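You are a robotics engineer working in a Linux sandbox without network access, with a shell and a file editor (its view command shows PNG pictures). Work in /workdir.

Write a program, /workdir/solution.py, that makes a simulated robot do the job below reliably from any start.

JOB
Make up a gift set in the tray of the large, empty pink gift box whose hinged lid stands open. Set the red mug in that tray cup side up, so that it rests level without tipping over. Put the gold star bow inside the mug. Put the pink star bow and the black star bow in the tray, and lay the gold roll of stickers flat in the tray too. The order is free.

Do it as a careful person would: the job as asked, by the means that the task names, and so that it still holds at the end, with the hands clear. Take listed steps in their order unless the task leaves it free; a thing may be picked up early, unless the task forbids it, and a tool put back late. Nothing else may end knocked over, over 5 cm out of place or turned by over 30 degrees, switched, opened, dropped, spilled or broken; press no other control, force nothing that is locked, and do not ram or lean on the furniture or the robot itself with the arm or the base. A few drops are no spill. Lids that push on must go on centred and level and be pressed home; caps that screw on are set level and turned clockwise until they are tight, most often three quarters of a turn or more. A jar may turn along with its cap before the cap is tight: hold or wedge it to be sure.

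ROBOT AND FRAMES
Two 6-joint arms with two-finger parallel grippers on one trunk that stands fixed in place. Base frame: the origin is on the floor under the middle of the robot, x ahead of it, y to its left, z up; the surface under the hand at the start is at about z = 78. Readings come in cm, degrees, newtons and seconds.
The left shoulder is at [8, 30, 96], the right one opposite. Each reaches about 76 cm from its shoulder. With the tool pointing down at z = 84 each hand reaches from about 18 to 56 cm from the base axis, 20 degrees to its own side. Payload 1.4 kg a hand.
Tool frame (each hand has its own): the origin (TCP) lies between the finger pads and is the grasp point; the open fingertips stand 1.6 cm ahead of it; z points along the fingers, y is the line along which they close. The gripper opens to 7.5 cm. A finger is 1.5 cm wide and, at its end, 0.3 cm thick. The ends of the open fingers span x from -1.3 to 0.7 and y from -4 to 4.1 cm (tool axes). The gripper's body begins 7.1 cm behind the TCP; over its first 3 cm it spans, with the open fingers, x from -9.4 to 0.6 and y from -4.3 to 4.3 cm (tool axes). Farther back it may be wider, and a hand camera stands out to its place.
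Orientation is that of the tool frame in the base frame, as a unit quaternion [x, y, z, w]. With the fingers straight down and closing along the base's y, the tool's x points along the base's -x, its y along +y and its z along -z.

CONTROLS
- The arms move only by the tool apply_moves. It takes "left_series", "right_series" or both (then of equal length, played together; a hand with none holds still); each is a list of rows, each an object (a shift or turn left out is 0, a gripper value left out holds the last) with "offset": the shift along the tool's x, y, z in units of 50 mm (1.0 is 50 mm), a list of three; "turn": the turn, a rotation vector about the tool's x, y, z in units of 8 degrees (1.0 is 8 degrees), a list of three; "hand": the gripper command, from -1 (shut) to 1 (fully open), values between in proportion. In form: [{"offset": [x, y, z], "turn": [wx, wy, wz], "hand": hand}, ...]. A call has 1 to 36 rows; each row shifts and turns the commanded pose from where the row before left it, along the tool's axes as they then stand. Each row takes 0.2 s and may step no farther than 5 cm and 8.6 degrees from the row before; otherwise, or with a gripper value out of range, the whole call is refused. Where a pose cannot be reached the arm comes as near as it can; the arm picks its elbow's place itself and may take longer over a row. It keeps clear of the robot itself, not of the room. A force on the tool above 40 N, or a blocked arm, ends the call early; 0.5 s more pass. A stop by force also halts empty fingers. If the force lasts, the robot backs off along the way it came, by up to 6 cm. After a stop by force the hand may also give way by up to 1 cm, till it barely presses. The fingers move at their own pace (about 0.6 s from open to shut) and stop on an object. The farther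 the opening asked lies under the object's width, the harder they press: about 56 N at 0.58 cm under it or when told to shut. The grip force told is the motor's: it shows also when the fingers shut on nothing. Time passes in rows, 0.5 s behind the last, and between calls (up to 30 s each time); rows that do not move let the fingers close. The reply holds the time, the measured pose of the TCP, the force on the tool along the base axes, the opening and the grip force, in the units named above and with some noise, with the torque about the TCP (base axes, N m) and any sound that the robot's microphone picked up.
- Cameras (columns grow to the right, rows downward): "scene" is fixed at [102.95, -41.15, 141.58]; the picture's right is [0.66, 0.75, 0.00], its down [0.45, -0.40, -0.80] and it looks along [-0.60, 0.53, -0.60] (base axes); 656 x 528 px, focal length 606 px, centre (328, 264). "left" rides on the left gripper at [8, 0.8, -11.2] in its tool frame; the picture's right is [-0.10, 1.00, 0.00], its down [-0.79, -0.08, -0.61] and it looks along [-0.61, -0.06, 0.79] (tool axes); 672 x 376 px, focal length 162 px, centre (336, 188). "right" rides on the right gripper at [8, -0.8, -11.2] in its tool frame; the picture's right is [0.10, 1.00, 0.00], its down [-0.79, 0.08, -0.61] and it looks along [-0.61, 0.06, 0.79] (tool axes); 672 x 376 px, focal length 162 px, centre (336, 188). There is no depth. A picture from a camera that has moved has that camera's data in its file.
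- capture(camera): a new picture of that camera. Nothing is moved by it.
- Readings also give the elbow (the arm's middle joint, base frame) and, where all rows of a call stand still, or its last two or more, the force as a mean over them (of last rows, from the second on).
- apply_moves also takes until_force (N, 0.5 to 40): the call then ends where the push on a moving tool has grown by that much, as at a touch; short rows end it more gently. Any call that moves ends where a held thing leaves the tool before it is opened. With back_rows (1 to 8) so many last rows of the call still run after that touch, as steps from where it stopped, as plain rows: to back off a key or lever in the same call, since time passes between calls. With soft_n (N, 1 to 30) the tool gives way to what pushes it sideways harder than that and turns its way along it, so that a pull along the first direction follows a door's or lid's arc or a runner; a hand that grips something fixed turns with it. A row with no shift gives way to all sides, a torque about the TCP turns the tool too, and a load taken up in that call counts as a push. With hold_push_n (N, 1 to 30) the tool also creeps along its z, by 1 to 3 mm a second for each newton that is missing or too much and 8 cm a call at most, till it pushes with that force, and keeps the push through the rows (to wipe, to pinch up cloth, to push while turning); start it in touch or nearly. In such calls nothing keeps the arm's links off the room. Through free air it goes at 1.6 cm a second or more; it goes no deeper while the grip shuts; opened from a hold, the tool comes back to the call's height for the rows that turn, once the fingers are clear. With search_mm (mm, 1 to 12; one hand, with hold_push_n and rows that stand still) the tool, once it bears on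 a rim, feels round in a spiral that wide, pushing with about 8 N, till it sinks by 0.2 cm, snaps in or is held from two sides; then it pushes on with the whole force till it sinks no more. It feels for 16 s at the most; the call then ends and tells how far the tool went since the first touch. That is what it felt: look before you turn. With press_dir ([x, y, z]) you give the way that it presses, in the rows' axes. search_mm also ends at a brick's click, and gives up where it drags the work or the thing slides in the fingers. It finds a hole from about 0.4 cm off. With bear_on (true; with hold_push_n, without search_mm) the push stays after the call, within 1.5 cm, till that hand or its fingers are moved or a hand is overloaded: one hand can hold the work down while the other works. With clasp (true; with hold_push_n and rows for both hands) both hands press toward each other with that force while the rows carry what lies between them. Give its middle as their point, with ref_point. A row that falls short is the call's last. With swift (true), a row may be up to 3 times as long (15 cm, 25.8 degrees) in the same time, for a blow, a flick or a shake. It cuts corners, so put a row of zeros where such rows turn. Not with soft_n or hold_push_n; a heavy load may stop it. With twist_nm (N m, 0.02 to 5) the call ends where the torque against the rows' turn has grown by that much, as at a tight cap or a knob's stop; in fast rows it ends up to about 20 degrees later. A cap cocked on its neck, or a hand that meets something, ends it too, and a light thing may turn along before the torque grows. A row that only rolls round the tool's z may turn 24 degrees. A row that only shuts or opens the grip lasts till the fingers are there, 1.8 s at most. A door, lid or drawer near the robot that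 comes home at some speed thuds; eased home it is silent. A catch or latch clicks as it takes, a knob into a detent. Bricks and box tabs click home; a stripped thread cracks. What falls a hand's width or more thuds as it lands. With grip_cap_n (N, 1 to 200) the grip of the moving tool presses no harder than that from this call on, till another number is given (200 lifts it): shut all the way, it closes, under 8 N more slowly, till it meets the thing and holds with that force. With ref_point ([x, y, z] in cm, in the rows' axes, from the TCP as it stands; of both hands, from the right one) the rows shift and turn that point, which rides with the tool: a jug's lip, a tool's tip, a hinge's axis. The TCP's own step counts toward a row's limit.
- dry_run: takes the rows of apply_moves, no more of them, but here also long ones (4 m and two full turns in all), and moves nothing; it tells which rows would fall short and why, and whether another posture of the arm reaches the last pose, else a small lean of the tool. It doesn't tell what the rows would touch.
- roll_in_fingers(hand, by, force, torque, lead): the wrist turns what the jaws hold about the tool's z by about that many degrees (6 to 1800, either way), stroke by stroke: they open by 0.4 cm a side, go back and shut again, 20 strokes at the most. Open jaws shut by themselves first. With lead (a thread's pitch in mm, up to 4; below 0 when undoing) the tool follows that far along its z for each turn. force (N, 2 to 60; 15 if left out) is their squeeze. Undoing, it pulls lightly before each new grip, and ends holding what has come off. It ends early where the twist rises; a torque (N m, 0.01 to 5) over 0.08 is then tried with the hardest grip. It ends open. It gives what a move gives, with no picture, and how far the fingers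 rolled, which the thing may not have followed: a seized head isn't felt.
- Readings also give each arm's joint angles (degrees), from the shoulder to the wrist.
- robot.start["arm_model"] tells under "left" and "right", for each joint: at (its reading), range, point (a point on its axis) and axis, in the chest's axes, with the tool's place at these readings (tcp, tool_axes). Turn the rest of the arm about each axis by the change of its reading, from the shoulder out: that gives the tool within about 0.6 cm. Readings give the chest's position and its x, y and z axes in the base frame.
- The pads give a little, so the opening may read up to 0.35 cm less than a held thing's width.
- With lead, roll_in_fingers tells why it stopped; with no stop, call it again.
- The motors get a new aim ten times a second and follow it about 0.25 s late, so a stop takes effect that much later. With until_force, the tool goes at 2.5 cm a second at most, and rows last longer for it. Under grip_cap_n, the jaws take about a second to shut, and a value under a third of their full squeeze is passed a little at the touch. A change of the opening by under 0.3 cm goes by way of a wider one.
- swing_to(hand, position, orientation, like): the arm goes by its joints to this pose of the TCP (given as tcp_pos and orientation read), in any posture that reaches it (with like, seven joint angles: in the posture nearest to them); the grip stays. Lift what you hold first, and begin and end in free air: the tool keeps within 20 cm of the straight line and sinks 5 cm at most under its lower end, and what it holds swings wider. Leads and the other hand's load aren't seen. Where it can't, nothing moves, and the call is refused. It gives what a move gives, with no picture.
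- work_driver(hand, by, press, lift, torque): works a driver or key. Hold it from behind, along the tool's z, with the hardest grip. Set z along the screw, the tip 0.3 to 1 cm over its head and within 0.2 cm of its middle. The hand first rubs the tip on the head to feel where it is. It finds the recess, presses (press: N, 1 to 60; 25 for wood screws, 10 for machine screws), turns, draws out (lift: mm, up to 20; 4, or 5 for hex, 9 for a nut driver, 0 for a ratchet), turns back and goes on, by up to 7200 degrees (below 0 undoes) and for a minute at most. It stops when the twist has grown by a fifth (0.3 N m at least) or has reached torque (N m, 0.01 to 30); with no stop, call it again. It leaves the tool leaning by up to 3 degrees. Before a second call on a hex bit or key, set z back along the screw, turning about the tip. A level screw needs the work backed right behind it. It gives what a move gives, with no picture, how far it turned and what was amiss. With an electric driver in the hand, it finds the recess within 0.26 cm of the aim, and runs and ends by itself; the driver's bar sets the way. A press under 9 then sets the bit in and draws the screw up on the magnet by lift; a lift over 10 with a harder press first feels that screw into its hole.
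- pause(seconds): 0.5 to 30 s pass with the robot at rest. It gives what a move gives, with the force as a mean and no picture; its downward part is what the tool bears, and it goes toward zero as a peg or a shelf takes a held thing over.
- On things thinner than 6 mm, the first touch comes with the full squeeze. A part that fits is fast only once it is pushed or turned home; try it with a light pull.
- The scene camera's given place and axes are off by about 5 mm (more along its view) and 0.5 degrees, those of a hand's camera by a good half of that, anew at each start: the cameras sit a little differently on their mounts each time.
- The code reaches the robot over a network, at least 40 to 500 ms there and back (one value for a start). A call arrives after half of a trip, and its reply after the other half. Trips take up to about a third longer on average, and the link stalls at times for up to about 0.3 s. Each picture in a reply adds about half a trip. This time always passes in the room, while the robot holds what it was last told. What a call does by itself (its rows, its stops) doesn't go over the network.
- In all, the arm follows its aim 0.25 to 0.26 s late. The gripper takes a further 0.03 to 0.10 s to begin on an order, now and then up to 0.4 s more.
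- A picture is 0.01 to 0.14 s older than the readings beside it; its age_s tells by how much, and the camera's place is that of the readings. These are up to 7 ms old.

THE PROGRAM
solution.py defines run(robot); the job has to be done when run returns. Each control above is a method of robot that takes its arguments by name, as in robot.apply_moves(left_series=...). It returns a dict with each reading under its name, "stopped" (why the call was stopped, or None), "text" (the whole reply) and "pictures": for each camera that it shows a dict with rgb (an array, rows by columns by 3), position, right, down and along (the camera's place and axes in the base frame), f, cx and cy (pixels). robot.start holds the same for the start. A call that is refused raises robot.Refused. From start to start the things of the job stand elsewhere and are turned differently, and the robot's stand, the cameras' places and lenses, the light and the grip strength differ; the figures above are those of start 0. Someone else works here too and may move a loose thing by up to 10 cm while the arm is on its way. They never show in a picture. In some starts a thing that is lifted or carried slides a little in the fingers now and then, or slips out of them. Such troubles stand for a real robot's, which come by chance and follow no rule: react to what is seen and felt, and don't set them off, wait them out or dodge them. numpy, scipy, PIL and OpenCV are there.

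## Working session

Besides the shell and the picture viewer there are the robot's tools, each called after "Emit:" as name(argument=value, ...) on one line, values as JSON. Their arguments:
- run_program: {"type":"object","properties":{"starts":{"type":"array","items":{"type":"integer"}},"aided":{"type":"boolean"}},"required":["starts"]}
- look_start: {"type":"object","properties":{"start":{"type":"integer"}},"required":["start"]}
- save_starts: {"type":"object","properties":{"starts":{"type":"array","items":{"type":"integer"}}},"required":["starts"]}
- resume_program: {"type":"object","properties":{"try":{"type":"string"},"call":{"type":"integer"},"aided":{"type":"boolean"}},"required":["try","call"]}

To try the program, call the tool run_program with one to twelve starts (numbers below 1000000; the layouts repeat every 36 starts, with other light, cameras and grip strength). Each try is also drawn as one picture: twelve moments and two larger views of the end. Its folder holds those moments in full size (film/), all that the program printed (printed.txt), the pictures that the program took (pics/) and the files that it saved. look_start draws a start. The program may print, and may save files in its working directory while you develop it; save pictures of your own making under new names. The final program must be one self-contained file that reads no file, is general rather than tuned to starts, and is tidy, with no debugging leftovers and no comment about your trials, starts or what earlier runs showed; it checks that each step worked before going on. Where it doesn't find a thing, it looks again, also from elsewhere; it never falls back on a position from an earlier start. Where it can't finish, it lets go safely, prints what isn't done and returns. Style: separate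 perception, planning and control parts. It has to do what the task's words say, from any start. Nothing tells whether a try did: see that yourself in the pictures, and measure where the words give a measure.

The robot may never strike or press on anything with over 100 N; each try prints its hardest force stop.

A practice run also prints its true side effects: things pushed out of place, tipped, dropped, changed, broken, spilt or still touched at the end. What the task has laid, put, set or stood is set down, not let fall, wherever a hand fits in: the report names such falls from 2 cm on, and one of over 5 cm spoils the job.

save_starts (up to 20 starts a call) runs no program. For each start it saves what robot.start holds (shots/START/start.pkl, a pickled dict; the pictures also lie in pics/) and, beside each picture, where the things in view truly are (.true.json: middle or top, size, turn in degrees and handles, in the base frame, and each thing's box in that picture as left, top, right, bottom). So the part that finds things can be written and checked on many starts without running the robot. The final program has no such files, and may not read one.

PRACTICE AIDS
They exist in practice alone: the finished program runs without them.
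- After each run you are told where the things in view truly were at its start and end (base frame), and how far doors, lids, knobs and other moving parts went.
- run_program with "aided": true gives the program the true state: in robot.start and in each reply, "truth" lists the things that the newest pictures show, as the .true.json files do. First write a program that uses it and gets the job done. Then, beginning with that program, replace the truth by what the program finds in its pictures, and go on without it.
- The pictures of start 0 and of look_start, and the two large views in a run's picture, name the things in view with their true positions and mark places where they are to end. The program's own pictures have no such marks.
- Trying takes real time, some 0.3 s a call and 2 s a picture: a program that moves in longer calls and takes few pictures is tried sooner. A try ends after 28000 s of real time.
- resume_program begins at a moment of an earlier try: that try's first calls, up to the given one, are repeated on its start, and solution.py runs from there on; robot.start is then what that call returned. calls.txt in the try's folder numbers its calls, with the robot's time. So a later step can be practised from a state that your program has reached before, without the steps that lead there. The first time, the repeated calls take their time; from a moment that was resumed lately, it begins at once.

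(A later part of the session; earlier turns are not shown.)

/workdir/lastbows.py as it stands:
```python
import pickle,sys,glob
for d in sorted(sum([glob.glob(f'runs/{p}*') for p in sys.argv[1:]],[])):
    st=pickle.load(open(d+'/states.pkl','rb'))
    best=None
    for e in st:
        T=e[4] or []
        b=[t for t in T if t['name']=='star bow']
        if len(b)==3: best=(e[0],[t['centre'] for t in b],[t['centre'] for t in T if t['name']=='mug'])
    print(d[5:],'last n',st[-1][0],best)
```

Emit:
run_program(starts=[396,397,398,401,402,403,404,406,407,408,409,410], aided=true)

```text
start 396: the program ran to its end; ended at 298 s after 166 calls; force stops 0; side effects: none; picture: runs/036_start396/film.png
truly, at the start (base frame, cm): mug middle [60.0, 21.9, 82.7], turned 25.0 degrees; pink large magnetic gift box tray top [72.0, -9.0, 78.2], turned -92.0 degrees; star bow middle [40.2, 42.5, 78.9], turned 168.0 degrees; star bow middle [32.6, 16.4, 78.9], turned -68.0 degrees; star bow middle [30.4, 27.0, 78.9], turned 9.0 degrees; seal sticker roll middle [49.4, -18.6, 79.5], turned -152.0 degrees; cord offcut middle [41.9, -27.0, 78.2]; black rag middle [42.4, -3.0, 78.2]; ribbon spool middle [63.0, 59.0, 79.4], turned -164.0 degrees; large magnetic gift box middle [72.0, -9.0, 81.5], turned -92.0 degrees; gold magnetic gift box ribbon tab middle [80.8, 25.0, 79.3], turned to 0.0 degrees (shut -150.0, open 150.0)
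truly, at the end (base frame, cm): mug middle [68.1, 1.3, 83.0], turned -5.0 degrees; pink large magnetic gift box tray top [72.0, -9.0, 78.2], turned -92.0 degrees; star bow middle [69.1, -19.9, 79.2], turned -137.0 degrees; star bow middle [64.3, -13.8, 79.2], turned -41.0 degrees; seal sticker roll middle [68.1, -7.6, 79.8], turned -147.0 degrees; cord offcut middle [41.9, -27.0, 78.2]; ribbon spool middle [63.0, 59.0, 79.4], turned -164.0 degrees; sliding gift box middle [61.0, 75.0, 80.2], turned -180.0 degrees
truly, parts that move: gold magnetic gift box ribbon tab turns from -150 (shut) to 150 (open) degrees: 0 at the start, 0 to 0 on the way, 0 at the end; pink sliding gift box ribbon tab turns from -150 (shut) to 150 (open) degrees: -0 at the start, -0 to -0 on the way, -0 at the end; gold magnetic gift box lid turns from 0 (shut) to 125 (open) degrees: -0 at the start, -0 to -0 on the way, -0 at the end; pink sliding gift box drawer slides from 0 (shut) to 100 (open) mm: -0 at the start, -0 to -0 on the way, -0 at the end; pink large magnetic gift box lid turns from 0 (shut) to 125 (open) degrees: 125 at the start, 125 to 125 on the way, 125 at the end; pink large magnetic gift box ribbon tab turns from -150 (shut) to 150 (open) degrees: -124.6 at the start, -124.6 to -124.6 on the way, -124.6 at the end
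The gift set is made up.

start 397: the program ran to its end; ended at 312 s after 209 calls; force stops 0; side effects: none; picture: runs/036_start397/film.png
truly, at the start (base frame, cm): mug middle [65.4, 11.2, 82.7], turned -117.0 degrees; pink large magnetic gift box tray top [67.0, -19.0, 78.2], turned -92.0 degrees; star bow middle [50.7, 9.7, 78.9], turned 58.0 degrees; star bow middle [37.8, 19.3, 78.9], turned -153.0 degrees; star bow middle [24.3, 23.2, 78.9], turned 90.0 degrees; seal sticker roll middle [32.5, -31.3, 79.5], turned 163.0 degrees; cord offcut middle [36.9, -37.0, 78.2]; black rag middle [37.4, -13.0, 78.2]; ribbon spool middle [58.0, 49.0, 79.4], turned -164.0 degrees; large magnetic gift box middle [67.0, -19.0, 81.5], turned -92.0 degrees; sliding gift box middle [56.0, 65.0, 80.2], turned -180.0 degrees; gold magnetic gift box ribbon tab middle [75.8, 15.0, 79.3], turned to 0.0 degrees (shut -150.0, open 150.0); pink sliding gift box ribbon tab middle [78.4, 39.0, 80.3], turned to -0.0 degrees (shut -150.0, open 150.0); gold magnetic gift box lid middle [80.8, 15.0, 82.9], turned to -0.0 degrees (shut 0.0, open 125.0); pink magnetic gift box ribbon tab middle [68.3, 63.0, 79.6], turned to 0.0 degrees (shut -150.0, open 150.0)
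truly, at the end (base frame, cm): mug middle [67.7, -21.0, 83.0], turned 94.0 degrees; pink large magnetic gift box tray top [67.0, -19.0, 78.2], turned -92.0 degrees; star bow middle [68.4, -22.2, 81.4], turned -86.0 degrees; star bow middle [63.0, -9.7, 79.2], turned 170.0 degrees; star bow middle [61.2, -28.2, 79.2], turned -1.0 degrees; seal sticker roll middle [59.8, -19.0, 79.8], turned 157.0 degrees; cord offcut middle [36.9, -37.0, 78.2]; sliding gift box middle [56.0, 65.0, 80.2], turned -180.0 degrees; ribbon spool middle [58.0, 49.0, 79.4], turned -164.0 degrees; smoothing block middle [56.0, 82.0, 79.1], turned -100.0 degrees
truly, parts that move: gold magnetic gift box ribbon tab turns from -150 (shut) to 150 (open) degrees: 0 at the start, 0 to 0 on the way, 0 at the end; pink sliding gift box ribbon tab turns from -150 (shut) to 150 (open) degrees: -0 at the start, -0 to -0 on the way, -0 at the end; gold magnetic gift box lid turns from 0 (shut) to 125 (open) degrees: -0 at the start, -0 to -0 on the way, -0 at the end; pink magnetic gift box ribbon tab turns from -150 (shut) to 150 (open) degrees: 0 at the start, 0 to 0 on the way, 0 at the end; pink large magnetic gift box lid turns from 0 (shut) to 125 (open) degrees: 125 at the start, 125 to 125 on the way, 125 at the end; pink sliding gift box drawer slides from 0 (shut) to 100 (open) mm: -0 at the start, -0 to -0 on the way, -0 at the end; pink large magnetic gift box ribbon tab turns from -150 (shut) to 150 (open) degrees: -124.6 at the start, -124.6 to -124.6 on the way, -124.6 at the end
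The gift set is made up.

start 398: the program ran to its end; ended at 258 s after 171 calls; force stops 0; side effects: none; picture: runs/036_start398/film.png
truly, at the start (base frame, cm): mug middle [66.1, 28.6, 82.7], turned 127.0 degrees; pink large magnetic gift box tray top [72.0, -9.0, 78.2], turned -92.0 degrees; star bow middle [45.2, 24.7, 78.9], turned 160.0 degrees; star bow middle [49.3, 12.4, 78.9], turned -139.0 degrees; star bow middle [28.4, 20.2, 78.9], turned 148.0 degrees; seal sticker roll middle [52.7, -21.2, 79.5], turned -61.0 degrees; cord offcut middle [41.9, -27.0, 78.2]; black rag middle [42.4, -3.0, 78.2]; ribbon spool middle [63.0, 59.0, 79.4], turned -164.0 degrees; large magnetic gift box middle [72.0, -9.0, 81.5], turned -92.0 degrees; gold magnetic gift box ribbon tab middle [80.8, 25.0, 79.3], turned to 0.0 degrees (shut -150.0, open 150.0)
truly, at the end (base frame, cm): mug middle [66.9, 1.4, 83.0], turned 38.0 degrees; pink large magnetic gift box tray top [72.0, -9.0, 78.2], turned -92.0 degrees; star bow middle [70.0, -19.7, 79.2], turned 149.0 degrees; star bow middle [64.7, -15.3, 79.2], turned 76.0 degrees; seal sticker roll middle [67.9, -7.4, 79.8], turned -52.0 degrees; cord offcut middle [41.9, -27.0, 78.2]; ribbon spool middle [63.0, 59.0, 79.4], turned -164.0 degrees; sliding gift box middle [61.0, 75.0, 80.2], turned -180.0 degrees
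truly, parts that move: gold magnetic gift box ribbon tab turns from -150 (shut) to 150 (open) degrees: 0 at the start, 0 to 0 on the way, 0 at the end; gold magnetic gift box lid turns from 0 (shut) to 125 (open) degrees: -0 at the start, -0 to -0 on the way, -0 at the end; pink sliding gift box ribbon tab turns from -150 (shut) to 150 (open) degrees: -0 at the start, -0 to -0 on the way, -0 at the end; pink sliding gift box drawer slides from 0 (shut) to 100 (open) mm: -0 at the start, -0 to -0 on the way, -0 at the end; pink large magnetic gift box lid turns from 0 (shut) to 125 (open) degrees: 125 at the start, 125 to 125 on the way, 125 at the end; pink large magnetic gift box ribbon tab turns from -150 (shut) to 150 (open) degrees: -124.6 at the start, -124.6 to -124.6 on the way, -124.6 at the end
The gift set is made up.

start 401: the program ran to its end; ended at 327 s after 184 calls; force stops 0; side effects: none; picture: runs/036_start401/film.png
truly, at the start (base frame, cm): mug middle [64.1, 25.0, 82.7], turned -157.0 degrees; pink large magnetic gift box tray top [67.0, -9.0, 78.2], turned -92.0 degrees; star bow middle [37.1, 35.7, 78.9], turned 104.0 degrees; star bow middle [46.6, 15.8, 78.9], turned -68.0 degrees; star bow middle [36.1, 21.6, 78.9], turned 96.0 degrees; seal sticker roll middle [45.7, -21.5, 79.5], turned 176.0 degrees; cord offcut middle [36.9, -27.0, 78.2]; black rag middle [37.4, -3.0, 78.2]; large magnetic gift box middle [67.0, -9.0, 81.5], turned -92.0 degrees; ribbon spool middle [58.0, 59.0, 79.4], turned -164.0 degrees; gold magnetic gift box ribbon tab middle [75.8, 25.0, 79.3], turned to 0.0 degrees (shut -150.0, open 150.0); gold magnetic gift box lid middle [80.8, 25.0, 82.9], turned to -0.0 degrees (shut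 0.0, open 125.0); magnetic gift box middle [82.0, 25.0, 80.5], turned -90.0 degrees
truly, at the end (base frame, cm): mug middle [63.4, -0.4, 83.0], turned -127.0 degrees; pink large magnetic gift box tray top [67.0, -9.0, 78.2], turned -92.0 degrees; star bow middle [63.2, -9.7, 79.2], turned -116.0 degrees; star bow middle [62.0, -18.3, 79.2], turned 47.0 degrees; seal sticker roll middle [70.4, -12.1, 79.8], turned -160.0 degrees; ribbon spool middle [58.0, 59.0, 79.4], turned -164.0 degrees; sliding gift box middle [56.0, 75.0, 80.2], turned -180.0 degrees; cord offcut middle [36.9, -27.0, 78.2]
truly, parts that move: gold magnetic gift box ribbon tab turns from -150 (shut) to 150 (open) degrees: 0 at the start, 0 to 0 on the way, 0 at the end; gold magnetic gift box lid turns from 0 (shut) to 125 (open) degrees: -0 at the start, -0 to -0 on the way, -0 at the end; pink sliding gift box ribbon tab turns from -150 (shut) to 150 (open) degrees: -0 at the start, -0 to -0 on the way, -0 at the end; pink sliding gift box drawer slides from 0 (shut) to 100 (open) mm: -0 at the start, -0 to -0 on the way, -0 at the end; pink large magnetic gift box lid turns from 0 (shut) to 125 (open) degrees: 125 at the start, 125 to 125 on the way, 125 at the end; pink large magnetic gift box ribbon tab turns from -150 (shut) to 150 (open) degrees: -124.6 at the start, -124.6 to -124.6 on the way, -124.6 at the end; pink magnetic gift box ribbon tab turns from -150 (shut) to 150 (open) degrees: 0 at the start, 0 to 0 on the way, 0 at the end; pink magnetic gift box lid turns from 0 (shut) to 125 (open) degrees: -0 at the start, -0 to -0 on the way, -0 at the end
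The gift set is made up.

start 402: the program ran to its end; ended at 356 s after 237 calls; force stops 0; side effects: none; picture: runs/036_start402/film.png
truly, at the start (base frame, cm): mug middle [57.4, 20.8, 82.7], turned 98.0 degrees; pink large magnetic gift box tray top [67.0, -14.0, 78.2], turned -92.0 degrees; star bow middle [37.9, 36.8, 78.9], turned 97.0 degrees; star bow middle [47.1, 4.7, 78.9], turned 83.0 degrees; star bow middle [22.6, 24.6, 79.0], turned -58.0 degrees; seal sticker roll middle [26.3, -24.4, 79.5], turned -122.0 degrees; cord offcut middle [36.9, -32.0, 78.2]; black rag middle [37.4, -8.0, 78.2]; ribbon spool middle [58.0, 54.0, 79.4], turned -164.0 degrees; large magnetic gift box middle [67.0, -14.0, 81.5], turned -92.0 degrees; gold magnetic gift box ribbon tab middle [75.8, 20.0, 79.3], turned to 0.0 degrees (shut -150.0, open 150.0); pink sliding gift box ribbon tab middle [78.4, 44.0, 80.3], turned to -0.0 degrees (shut -150.0, open 150.0); gold magnetic gift box lid middle [80.8, 20.0, 82.9], turned to -0.0 degrees (shut 0.0, open 125.0); sliding gift box middle [56.0, 70.0, 80.2], turned -180.0 degrees; magnetic gift box middle [82.0, 20.0, 80.5], turned -90.0 degrees
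truly, at the end (base frame, cm): mug middle [62.1, -23.7, 83.0], turned 28.0 degrees; pink large magnetic gift box tray top [67.0, -14.0, 78.2], turned -92.0 degrees; star bow middle [61.0, -25.0, 79.9], turned 6.0 degrees; star bow middle [73.6, -23.6, 79.2], turned 48.0 degrees; star bow middle [62.7, -16.0, 79.2], turned -166.0 degrees; seal sticker roll middle [63.1, -6.7, 79.8], turned -174.0 degrees; cord offcut middle [36.9, -32.0, 78.2]; sliding gift box middle [56.0, 70.0, 80.2], turned -180.0 degrees; ribbon spool middle [58.0, 54.0, 79.4], turned -164.0 degrees; pink magnetic gift box ribbon tab middle [68.3, 68.0, 79.6], turned to 0.0 degrees (shut -150.0, open 150.0); smoothing block middle [56.0, 87.0, 79.1], turned -100.0 degrees
truly, parts that move: gold magnetic gift box ribbon tab turns from -150 (shut) to 150 (open) degrees: 0 at the start, 0 to 0 on the way, 0 at the end; pink sliding gift box ribbon tab turns from -150 (shut) to 150 (open) degrees: -0 at the start, -0 to -0 on the way, -0 at the end; gold magnetic gift box lid turns from 0 (shut) to 125 (open) degrees: -0 at the start, -0 to -0 on the way, -0 at the end; pink magnetic gift box ribbon tab turns from -150 (shut) to 150 (open) degrees: 0 at the start, 0 to 0 on the way, 0 at the end; pink sliding gift box drawer slides from 0 (shut) to 100 (open) mm: -0 at the start, -0 to -0 on the way, -0 at the end; pink large magnetic gift box lid turns from 0 (shut) to 125 (open) degrees: 125 at the start, 125 to 125 on the way, 125 at the end; pink large magnetic gift box ribbon tab turns from -150 (shut) to 150 (open) degrees: -124.6 at the start, -124.6 to -124.6 on the way, -124.6 at the end
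The gift set is made up.

start 403: the program ran to its end; ended at 303 s after 201 calls; force stops 0; side effects: none; picture: runs/036_start403/film.png
truly, at the start (base frame, cm): mug middle [61.1, 20.3, 82.7], turned -104.0 degrees; pink large magnetic gift box tray top [72.0, -9.0, 78.2], turned -92.0 degrees; star bow middle [49.9, 38.1, 78.9], turned -76.0 degrees; star bow middle [44.2, 27.1, 78.9], turned 60.0 degrees; star bow middle [33.2, 15.2, 78.9], turned 108.0 degrees; seal sticker roll middle [51.6, -17.6, 79.5], turned 124.0 degrees; cord offcut middle [41.9, -27.0, 78.2]; black rag middle [42.4, -3.0, 78.2]; ribbon spool middle [63.0, 59.0, 79.4], turned -164.0 degrees; large magnetic gift box middle [72.0, -9.0, 81.5], turned -92.0 degrees; gold magnetic gift box ribbon tab middle [80.8, 25.0, 79.3], turned to 0.0 degrees (shut -150.0, open 150.0)
truly, at the end (base frame, cm): mug middle [67.1, 0.8, 83.0], turned -127.0 degrees; pink large magnetic gift box tray top [72.0, -9.0, 78.2], turned -92.0 degrees; star bow middle [70.1, -7.1, 79.2], turned -30.0 degrees; star bow middle [64.9, -12.4, 79.2], turned 47.0 degrees; seal sticker roll middle [69.6, -19.0, 79.8], turned 99.0 degrees; ribbon spool middle [63.0, 59.0, 79.4], turned -164.0 degrees; cord offcut middle [41.9, -27.0, 78.2]; sliding gift box middle [61.0, 75.0, 80.2], turned -180.0 degrees
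truly, parts that move: gold magnetic gift box ribbon tab turns from -150 (shut) to 150 (open) degrees: 0 at the start, 0 to 0 on the way, 0 at the end; gold magnetic gift box lid turns from 0 (shut) to 125 (open) degrees: -0 at the start, -0 to -0 on the way, -0 at the end; pink magnetic gift box ribbon tab turns from -150 (shut) to 150 (open) degrees: 0 at the start, 0 to 0 on the way, 0 at the end; pink sliding gift box drawer slides from 0 (shut) to 100 (open) mm: -0 at the start, -0 to -0 on the way, -0 at the end; pink sliding gift box ribbon tab turns from -150 (shut) to 150 (open) degrees: -0 at the start, -0 to -0 on the way, -0 at the end; pink large magnetic gift box lid turns from 0 (shut) to 125 (open) degrees: 125 at the start, 125 to 125 on the way, 125 at the end; pink large magnetic gift box ribbon tab turns from -150 (shut) to 150 (open) degrees: -124.6 at the start, -124.6 to -124.6 on the way, -124.6 at the end
The gift set is made up.

start 404: the program ran to its end; ended at 348 s after 208 calls; force stops 0; side effects: none; picture: runs/036_start404/film.png
truly, at the start (base frame, cm): mug middle [52.1, 15.5, 82.7], turned -65.0 degrees; pink large magnetic gift box tray top [62.0, -14.0, 78.2], turned -92.0 degrees; star bow middle [29.6, 29.4, 78.9], turned -9.0 degrees; star bow middle [30.2, 12.8, 78.9], turned -113.0 degrees; star bow middle [18.8, 14.3, 78.9], turned -105.0 degrees; seal sticker roll middle [29.9, -23.7, 79.5], turned -167.0 degrees; cord offcut middle [31.9, -32.0, 78.2]; black rag middle [32.4, -8.0, 78.2]; ribbon spool middle [53.0, 54.0, 79.4], turned -164.0 degrees; large magnetic gift box middle [62.0, -14.0, 81.5], turned -92.0 degrees; gold magnetic gift box ribbon tab middle [70.8, 20.0, 79.3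], turned to 0.0 degrees (shut -150.0, open 150.0); pink sliding gift box ribbon tab middle [73.4, 44.0, 80.3], turned to -0.0 degrees (shut -150.0, open 150.0); gold magnetic gift box lid middle [75.8, 20.0, 82.9], turned to -0.0 degrees (shut 0.0, open 125.0); magnetic gift box middle [77.0, 20.0, 80.5], turned -90.0 degrees; sliding gift box middle [51.0, 70.0, 80.2], turned -180.0 degrees; pink sliding gift box drawer middle [80.8, 44.0, 79.8], slid to -0.0 (shut 0.0, open 10.0)
truly, at the end (base frame, cm): mug middle [57.6, -4.2, 83.0], turned -33.0 degrees; pink large magnetic gift box tray top [62.0, -14.0, 78.2], turned -92.0 degrees; star bow middle [67.0, -16.3, 79.2], turned -140.0 degrees; star bow middle [57.2, -22.9, 79.2], turned 174.0 degrees; seal sticker roll middle [55.3, -13.8, 79.8], turned 155.0 degrees; ribbon spool middle [53.0, 54.0, 79.4], turned -164.0 degrees; cord offcut middle [31.9, -32.0, 78.2]
truly, parts that move: gold magnetic gift box ribbon tab turns from -150 (shut) to 150 (open) degrees: 0 at the start, 0 to 0 on the way, 0 at the end; pink sliding gift box ribbon tab turns from -150 (shut) to 150 (open) degrees: -0 at the start, -0 to -0 on the way, -0 at the end; gold magnetic gift box lid turns from 0 (shut) to 125 (open) degrees: -0 at the start, -0 to -0 on the way, -0 at the end; pink sliding gift box drawer slides from 0 (shut) to 100 (open) mm: -0 at the start, -0 to -0 on the way, -0 at the end; pink large magnetic gift box lid turns from 0 (shut) to 125 (open) degrees: 125 at the start, 125 to 125 on the way, 125 at the end; pink magnetic gift box lid turns from 0 (shut) to 125 (open) degrees: -0 at the start, -0 to -0 on the way, -0 at the end; pink large magnetic gift box ribbon tab turns from -150 (shut) to 150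 (open) degrees: -124.6 at the start, -124.6 to -124.6 on the way, -124.6 at the end; pink magnetic gift box ribbon tab turns from -150 (shut) to 150 (open) degrees: 0 at the start, 0 to 0 on the way, 0 at the end
Setback: the gold roll of stickers is not where it was
The gift set is made up.

start 406: the program ran to its end; ended at 297 s after 187 calls; force stops 0; side effects: none; picture: runs/036_start406/film.png
truly, at the start (base frame, cm): mug middle [50.5, 24.7, 82.7], turned 77.0 degrees; pink large magnetic gift box tray top [67.0, -4.0, 78.2], turned -92.0 degrees; star bow middle [38.1, 39.8, 78.9], turned -115.0 degrees; star bow middle [38.4, 18.8, 78.9], turned 27.0 degrees; star bow middle [27.9, 28.4, 78.9], turned -162.0 degrees; seal sticker roll middle [47.4, -26.4, 79.5], turned -105.0 degrees; cord offcut middle [36.9, -22.0, 78.2]; black rag middle [37.4, 2.0, 78.2]; gold magnetic gift box ribbon tab middle [75.8, 30.0, 79.3], turned to 0.0 degrees (shut -150.0, open 150.0); large magnetic gift box middle [67.0, -4.0, 81.5], turned -92.0 degrees; ribbon spool middle [58.0, 64.0, 79.4], turned -164.0 degrees; gold magnetic gift box lid middle [80.8, 30.0, 82.9], turned to -0.0 degrees (shut 0.0, open 125.0); magnetic gift box middle [82.0, 30.0, 80.5], turned -90.0 degrees
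truly, at the end (base frame, cm): mug middle [72.1, -12.9, 83.0], turned 59.0 degrees; pink large magnetic gift box tray top [67.0, -4.0, 78.2], turned -92.0 degrees; star bow middle [71.3, -14.4, 79.9], turned -157.0 degrees; star bow middle [63.9, -13.0, 79.2], turned -12.0 degrees; star bow middle [63.6, 5.5, 79.2], turned -152.0 degrees; seal sticker roll middle [63.1, -3.9, 79.8], turned -107.0 degrees; ribbon spool middle [58.0, 64.0, 79.4], turned -164.0 degrees; cord offcut middle [36.9, -22.0, 78.2]; sliding gift box middle [56.0, 80.0, 80.2], turned -180.0 degrees
truly, parts that move: gold magnetic gift box ribbon tab turns from -150 (shut) to 150 (open) degrees: 0 at the start, 0 to 0 on the way, 0 at the end; gold magnetic gift box lid turns from 0 (shut) to 125 (open) degrees: -0 at the start, -0 to -0 on the way, -0 at the end; pink large magnetic gift box lid turns from 0 (shut) to 125 (open) degrees: 125 at the start, 125 to 125 on the way, 125 at the end; pink sliding gift box ribbon tab turns from -150 (shut) to 150 (open) degrees: -0 at the start, -0 to -0 on the way, -0 at the end; pink large magnetic gift box ribbon tab turns from -150 (shut) to 150 (open) degrees: -124.6 at the start, -124.6 to -124.6 on the way, -124.6 at the end
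Setback: the black star bow is not where it was
The gift set is made up.

start 407: the program ran to its end; ended at 318 s after 186 calls; force stops 0; side effects: none; picture: runs/036_start407/film.png
truly, at the start (base frame, cm): mug middle [62.8, 17.2, 82.7], turned -45.0 degrees; pink large magnetic gift box tray top [67.0, -14.0, 78.2], turned -92.0 degrees; star bow middle [47.4, 21.8, 78.9], turned 42.0 degrees; star bow middle [27.5, 19.8, 78.9], turned -134.0 degrees; star bow middle [38.5, 20.0, 78.9], turned 78.0 degrees; seal sticker roll middle [40.3, -26.4, 79.5], turned -82.0 degrees; cord offcut middle [36.9, -32.0, 78.2]; black rag middle [37.4, -8.0, 78.2]; ribbon spool middle [58.0, 54.0, 79.4], turned -164.0 degrees; large magnetic gift box middle [67.0, -14.0, 81.5], turned -92.0 degrees; gold magnetic gift box ribbon tab middle [75.8, 20.0, 79.3], turned to 0.0 degrees (shut -150.0, open 150.0); gold magnetic gift box lid middle [80.8, 20.0, 82.9], turned to -0.0 degrees (shut 0.0, open 125.0); sliding gift box middle [56.0, 70.0, 80.2], turned -180.0 degrees; magnetic gift box middle [82.0, 20.0, 80.5], turned -90.0 degrees
truly, at the end (base frame, cm): mug middle [61.7, -4.6, 83.0], turned -57.0 degrees; pink large magnetic gift box tray top [67.0, -14.0, 78.2], turned -92.0 degrees; star bow middle [61.0, -23.1, 79.2], turned 166.0 degrees; star bow middle [62.0, -14.8, 79.2], turned 37.0 degrees; seal sticker roll middle [73.0, -21.6, 79.8], turned -100.0 degrees; cord offcut middle [36.9, -32.0, 78.2]; ribbon spool middle [58.0, 54.0, 79.4], turned -164.0 degrees
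truly, parts that move: gold magnetic gift box ribbon tab turns from -150 (shut) to 150 (open) degrees: 0 at the start, 0 to 0 on the way, 0 at the end; gold magnetic gift box lid turns from 0 (shut) to 125 (open) degrees: -0 at the start, -0 to -0 on the way, -0 at the end; pink magnetic gift box ribbon tab turns from -150 (shut) to 150 (open) degrees: 0 at the start, 0 to 0 on the way, 0 at the end; pink sliding gift box ribbon tab turns from -150 (shut) to 150 (open) degrees: -0 at the start, -0 to -0 on the way, -0 at the end; pink sliding gift box drawer slides from 0 (shut) to 100 (open) mm: -0 at the start, -0 to -0 on the way, -0 at the end; pink large magnetic gift box lid turns from 0 (shut) to 125 (open) degrees: 125 at the start, 125 to 125 on the way, 125 at the end; pink large magnetic gift box ribbon tab turns from -150 (shut) to 150 (open) degrees: -124.6 at the start, -124.6 to -124.6 on the way, -124.6 at the end
The gift set is made up.

start 408: the program ran to its end; ended at 247 s after 168 calls; force stops 0; side effects: none; picture: runs/036_start408/film.png
truly, at the start (base frame, cm): mug middle [68.3, 22.1, 82.7], turned 56.0 degrees; pink large magnetic gift box tray top [72.0, -9.0, 78.2], turned -92.0 degrees; star bow middle [54.2, 19.2, 78.9], turned 138.0 degrees; star bow middle [44.2, 14.9, 78.9], turned 74.0 degrees; star bow middle [36.6, 28.1, 78.9], turned -101.0 degrees; seal sticker roll middle [49.2, -19.9, 79.5], turned -91.0 degrees; cord offcut middle [41.9, -27.0, 78.2]; black rag middle [42.4, -3.0, 78.2]; ribbon spool middle [63.0, 59.0, 79.4], turned -164.0 degrees; large magnetic gift box middle [72.0, -9.0, 81.5], turned -92.0 degrees; gold magnetic gift box ribbon tab middle [80.8, 25.0, 79.3], turned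 to 0.0 degrees (shut -150.0, open 150.0)
truly, at the end (base frame, cm): mug middle [67.3, 2.5, 83.0], turned 28.0 degrees; pink large magnetic gift box tray top [72.0, -9.0, 78.2], turned -92.0 degrees; star bow middle [69.4, -19.8, 79.2], turned 14.0 degrees; star bow middle [64.3, -13.9, 79.2], turned -157.0 degrees; seal sticker roll middle [68.7, -7.3, 79.8], turned -102.0 degrees; cord offcut middle [41.9, -27.0, 78.2]; ribbon spool middle [63.0, 59.0, 79.4], turned -164.0 degrees; sliding gift box middle [61.0, 75.0, 80.2], turned -180.0 degrees
truly, parts that move: gold magnetic gift box ribbon tab turns from -150 (shut) to 150 (open) degrees: 0 at the start, 0 to 0 on the way, 0 at the end; gold magnetic gift box lid turns from 0 (shut) to 125 (open) degrees: -0 at the start, -0 to -0 on the way, -0 at the end; pink sliding gift box ribbon tab turns from -150 (shut) to 150 (open) degrees: -0 at the start, -0 to -0 on the way, -0 at the end; pink large magnetic gift box lid turns from 0 (shut) to 125 (open) degrees: 125 at the start, 125 to 125 on the way, 125 at the end; pink sliding gift box drawer slides from 0 (shut) to 100 (open) mm: -0 at the start, -0 to -0 on the way, -0 at the end; pink large magnetic gift box ribbon tab turns from -150 (shut) to 150 (open) degrees: -124.6 at the start, -124.6 to -124.6 on the way, -124.6 at the end
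The gift set is made up.

start 409: the program ran to its end; ended at 342 s after 192 calls; force stops 0; side effects: none; picture: runs/036_start409/film.png
truly, at the start (base frame, cm): mug middle [67.9, 24.7, 82.7], turned -39.0 degrees; pink large magnetic gift box tray top [72.0, -9.0, 78.2], turned -92.0 degrees; star bow middle [42.4, 39.0, 78.9], turned 179.0 degrees; star bow middle [47.7, 21.9, 78.9], turned -19.0 degrees; star bow middle [27.8, 13.5, 78.9], turned 113.0 degrees; seal sticker roll middle [42.2, -20.9, 79.5], turned 147.0 degrees; cord offcut middle [41.9, -27.0, 78.2]; black rag middle [42.4, -3.0, 78.2]; ribbon spool middle [63.0, 59.0, 79.4], turned -164.0 degrees; large magnetic gift box middle [72.0, -9.0, 81.5], turned -92.0 degrees; gold magnetic gift box ribbon tab middle [80.8, 25.0, 79.3], turned to 0.0 degrees (shut -150.0, open 150.0)
truly, at the end (base frame, cm): mug middle [68.1, 1.0, 83.0], turned -15.0 degrees; pink large magnetic gift box tray top [72.0, -9.1, 78.2], turned -92.0 degrees; star bow middle [66.3, 2.0, 79.9], turned -162.0 degrees; star bow middle [69.8, -21.5, 79.2], turned -82.0 degrees; star bow middle [66.0, -14.1, 79.2], turned 45.0 degrees; seal sticker roll middle [69.3, -7.2, 79.8], turned 131.0 degrees; cord offcut middle [41.9, -27.0, 78.2]; ribbon spool middle [63.0, 59.0, 79.4], turned -164.0 degrees
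truly, parts that move: gold magnetic gift box ribbon tab turns from -150 (shut) to 150 (open) degrees: 0 at the start, 0 to 0 on the way, 0 at the end; gold magnetic gift box lid turns from 0 (shut) to 125 (open) degrees: -0 at the start, -0 to -0 on the way, -0 at the end; pink sliding gift box ribbon tab turns from -150 (shut) to 150 (open) degrees: -0 at the start, -0 to -0 on the way, -0 at the end; pink sliding gift box drawer slides from 0 (shut) to 100 (open) mm: -0 at the start, -0 to -0 on the way, -0 at the end; pink large magnetic gift box lid turns from 0 (shut) to 125 (open) degrees: 125 at the start, 125 to 125 on the way, 125 at the end; pink large magnetic gift box ribbon tab turns from -150 (shut) to 150 (open) degrees: -124.6 at the start, -125 to -124.6 on the way, -125 at the end
The gift set is made up.

start 410: the program ran to its end; ended at 352 s after 240 calls; force stops 0; side effects: none; picture: runs/036_start410/film.png
truly, at the start (base frame, cm): mug middle [72.9, 5.5, 82.7], turned 170.0 degrees; pink large magnetic gift box tray top [72.0, -19.0, 78.2], turned -92.0 degrees; star bow middle [49.3, 24.2, 78.9], turned 54.0 degrees; star bow middle [43.1, 13.6, 78.9], turned 102.0 degrees; star bow middle [33.8, 22.5, 78.9], turned -106.0 degrees; seal sticker roll middle [53.4, -40.2, 79.5], turned 17.0 degrees; cord offcut middle [41.9, -37.0, 78.2]; black rag middle [42.4, -13.0, 78.2]; ribbon spool middle [63.0, 49.0, 79.4], turned -164.0 degrees; large magnetic gift box middle [72.0, -19.0, 81.5], turned -92.0 degrees; sliding gift box middle [61.0, 65.0, 80.2], turned -180.0 degrees
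truly, at the end (base frame, cm): mug middle [72.7, -25.7, 83.0], turned 60.0 degrees; pink large magnetic gift box tray top [72.0, -19.0, 78.2], turned -92.0 degrees; star bow middle [71.8, -27.2, 81.4], turned -39.0 degrees; star bow middle [64.2, -29.6, 79.2], turned 54.0 degrees; star bow middle [67.5, -17.1, 79.2], turned -176.0 degrees; seal sticker roll middle [68.2, -9.1, 79.8], turned 28.0 degrees; cord offcut middle [41.9, -37.0, 78.2]; sliding gift box middle [61.0, 65.0, 80.2], turned -180.0 degrees; ribbon spool middle [63.0, 49.0, 79.4], turned -164.0 degrees
truly, parts that move: pink sliding gift box ribbon tab turns from -150 (shut) to 150 (open) degrees: -0 at the start, -0 to -0 on the way, -0 at the end; gold magnetic gift box lid turns from 0 (shut) to 125 (open) degrees: -0 at the start, -0 to -0 on the way, -0 at the end; gold magnetic gift box ribbon tab turns from -150 (shut) to 150 (open) degrees: 0 at the start, 0 to 0 on the way, 0 at the end; pink sliding gift box drawer slides from 0 (shut) to 100 (open) mm: -0 at the start, -0 to -0 on the way, -0 at the end; pink large magnetic gift box lid turns from 0 (shut) to 125 (open) degrees: 125 at the start, 125 to 125 on the way, 125 at the end; pink large magnetic gift box ribbon tab turns from -150 (shut) to 150 (open) degrees: -124.6 at the start, -124.6 to -124.6 on the way, -124.6 at the end
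Setback: the gold star bow is not where it was
Setback: the red mug slipped out
The gift set is made up.
```

```bash
cd /workdir; python3 lastbows.py 036_start396 036_start398 036_start401 036_start403 036_start404 036_start407 036_start408; grep -l "slipped out\|left the tool\|has slid" runs/0[23]*/printed.txt | while read f; do d=$(dirname $f); echo "== $d"; grep -B3 "PRINT Setback.*\(slipped out\|left the tool\|has slid\)" $d/log.txt | grep -v "^ truth\|^ *truth" | sed -e 's/lag.*F \[[^]]*\]//' -e 's/twist.*grip/grip/' | cut -c1-130; done 2>/dev/null | tail -75
```

```text
036_start396 last n 166 (127, [[59.0, 21.0, 79.6], [69.1, -19.9, 79.2], [64.3, -13.8, 79.2]], [[60.0, 21.9, 82.7]])
036_start398 last n 171 (34, [[67.9, 27.2, 79.6], [49.3, 12.4, 78.9], [28.4, 20.2, 78.9]], [[66.1, 28.6, 82.7]])
036_start401 last n 184 (180, [[64.8, 1.1, 79.9], [63.2, -9.7, 79.2], [62.0, -18.3, 79.2]], [[63.4, -0.4, 83.0]])
036_start403 last n 201 (36, [[61.8, 22.0, 79.6], [44.2, 27.1, 78.9], [33.2, 15.2, 78.9]], [[61.1, 20.3, 82.7]])
036_start404 last n 208 (107, [[51.2, 17.4, 79.6], [67.0, -16.3, 79.2], [18.8, 14.3, 78.9]], [[52.1, 15.5, 82.7]])
036_start407 last n 186 (149, [[61.6, 18.3, 79.6], [61.0, -23.1, 79.2], [62.0, -14.8, 79.2]], [[62.8, 17.2, 82.7]])
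036_start408 last n 168 (35, [[67.8, 20.5, 79.6], [44.2, 14.9, 78.9], [36.6, 28.1, 78.9]], [[68.3, 22.1, 82.7]])
== runs/027_start147
  [103] t187.5 r rows 1 at [ 55.55 -17.39  80.36] [-26.  45.  -0.]  w 6.31 g 26.7 
  [104] t189.4 r rows 4 at [ 55.07 -17.56  82.51] [-25.  44.  -2.]  w 6.31 g 26.9 
  [105] t191.9 r rows 4 at [ 55.32 -17.59  90.82] [-26.  45.  -1.]  w 3.31 g 0.1 stopped in row 4 (right hand): the held thing lef
PRINT Setback: the right arm was stopped: stopped in row 4 (right hand): the held thing left the tool; the commanded pose is now t
== runs/028_start186
  [184] t304.3 r rows 1 at [26.23 14.54 80.25] [66. 40. -0.]  w 7.47 g 0.0 
  lowered 4 err [ 0.05 -0.06 -0.06] rot 0.6
  [185] t306.8 r rows 1 at [26.27 14.5  80.07] [66. 39.  0.]  w 3.26 g 0.0 stopped in row 1 (right hand): the held thing left the 
PRINT Setback: the right arm was stopped: stopped in row 1 (right hand): the held thing left the tool; the commanded pose is now t
== runs/033_start262
  [153] t248.8 l rows 1 at [50.01 20.1  86.26] [13. 45.  0.]  w 0.78 g 55.1 
  [154] t250.8 l rows 6 at [50.91 19.57 91.53] [15. 47. -2.]  w 0.01 g 38.5 
  [155] t251.7 l rows 2 at [51.09 19.61 92.35] [16. 48. -3.]  w 0.01 g 39.4 stopped in row 2 (left hand): the held thing left the 
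PRINT Setback: the left arm was stopped: stopped in row 2 (left hand): the held thing left the tool; the commanded pose is now the
== runs/033_start267
LOOK [258] right True grip [7.07 3.7  5.6 ] up [ 0.01 -0.    1.  ] | gold r[ 75.2 -45.8] pink s[ 73.3 -36.5] black [ 76.9 -30.6] h
  [259] t387.6 r rows 29 at [ 59.98 -36.38 103.37] [ 3. 58. -1.]  w 0.0 g 44.5 stopped in row 9 (right hand): the held thing left 
PRINT Setback: the right arm was stopped: stopped in row 9 (right hand): the held thing left the tool; the commanded pose is now t
== runs/034_start309
LOOK [199] right True grip [7.68 3.7  5.19] up [-0.    0.01  1.  ] | gold r[ 73.8 -14.3] pink s[ 73.5 -26.1] black [ 70.  -21.2] h
  [200] t259.7 r rows 29 at [ 50.44   4.67 103.3 ] [57. 63. -3.]  w 0.0 g 39.9 stopped in row 7 (right hand): the held thing left 
PRINT Setback: the right arm was stopped: stopped in row 7 (right hand): the held thing left the tool; the commanded pose is now t
== runs/035_start341
  [155] t200.2 l rows 7 at [66.04 19.7  89.94] [-25.  49.  -2.]  w 0.47 g 48.6 
LOOK [156] left True grip [7.56 3.7  7.73] up [-0.01  0.02  1.  ] | gold r[ 72.5 -26.9] pink s[ 73.6 -11.7] black [ 72.4 -18.9] h3
PRINT Setback: the red mug has slid in the fingers
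== runs/036_start410
  [155] t237.8 l rows 1 at [74.87  9.61 87.11] [ 1. 65. -0.]  w 0.83 g 50.2 
  [156] t238.6 l rows 1 at [74.88  9.61 87.12] [ 1. 65. -0.]  w 0.83 g 50.2 
  [157] t240.6 l rows 7 at [75.73  9.46 93.64] [ 4. 69. -3.]  w 0.03 g 36.2 
PRINT Setback: the red mug slipped out
```

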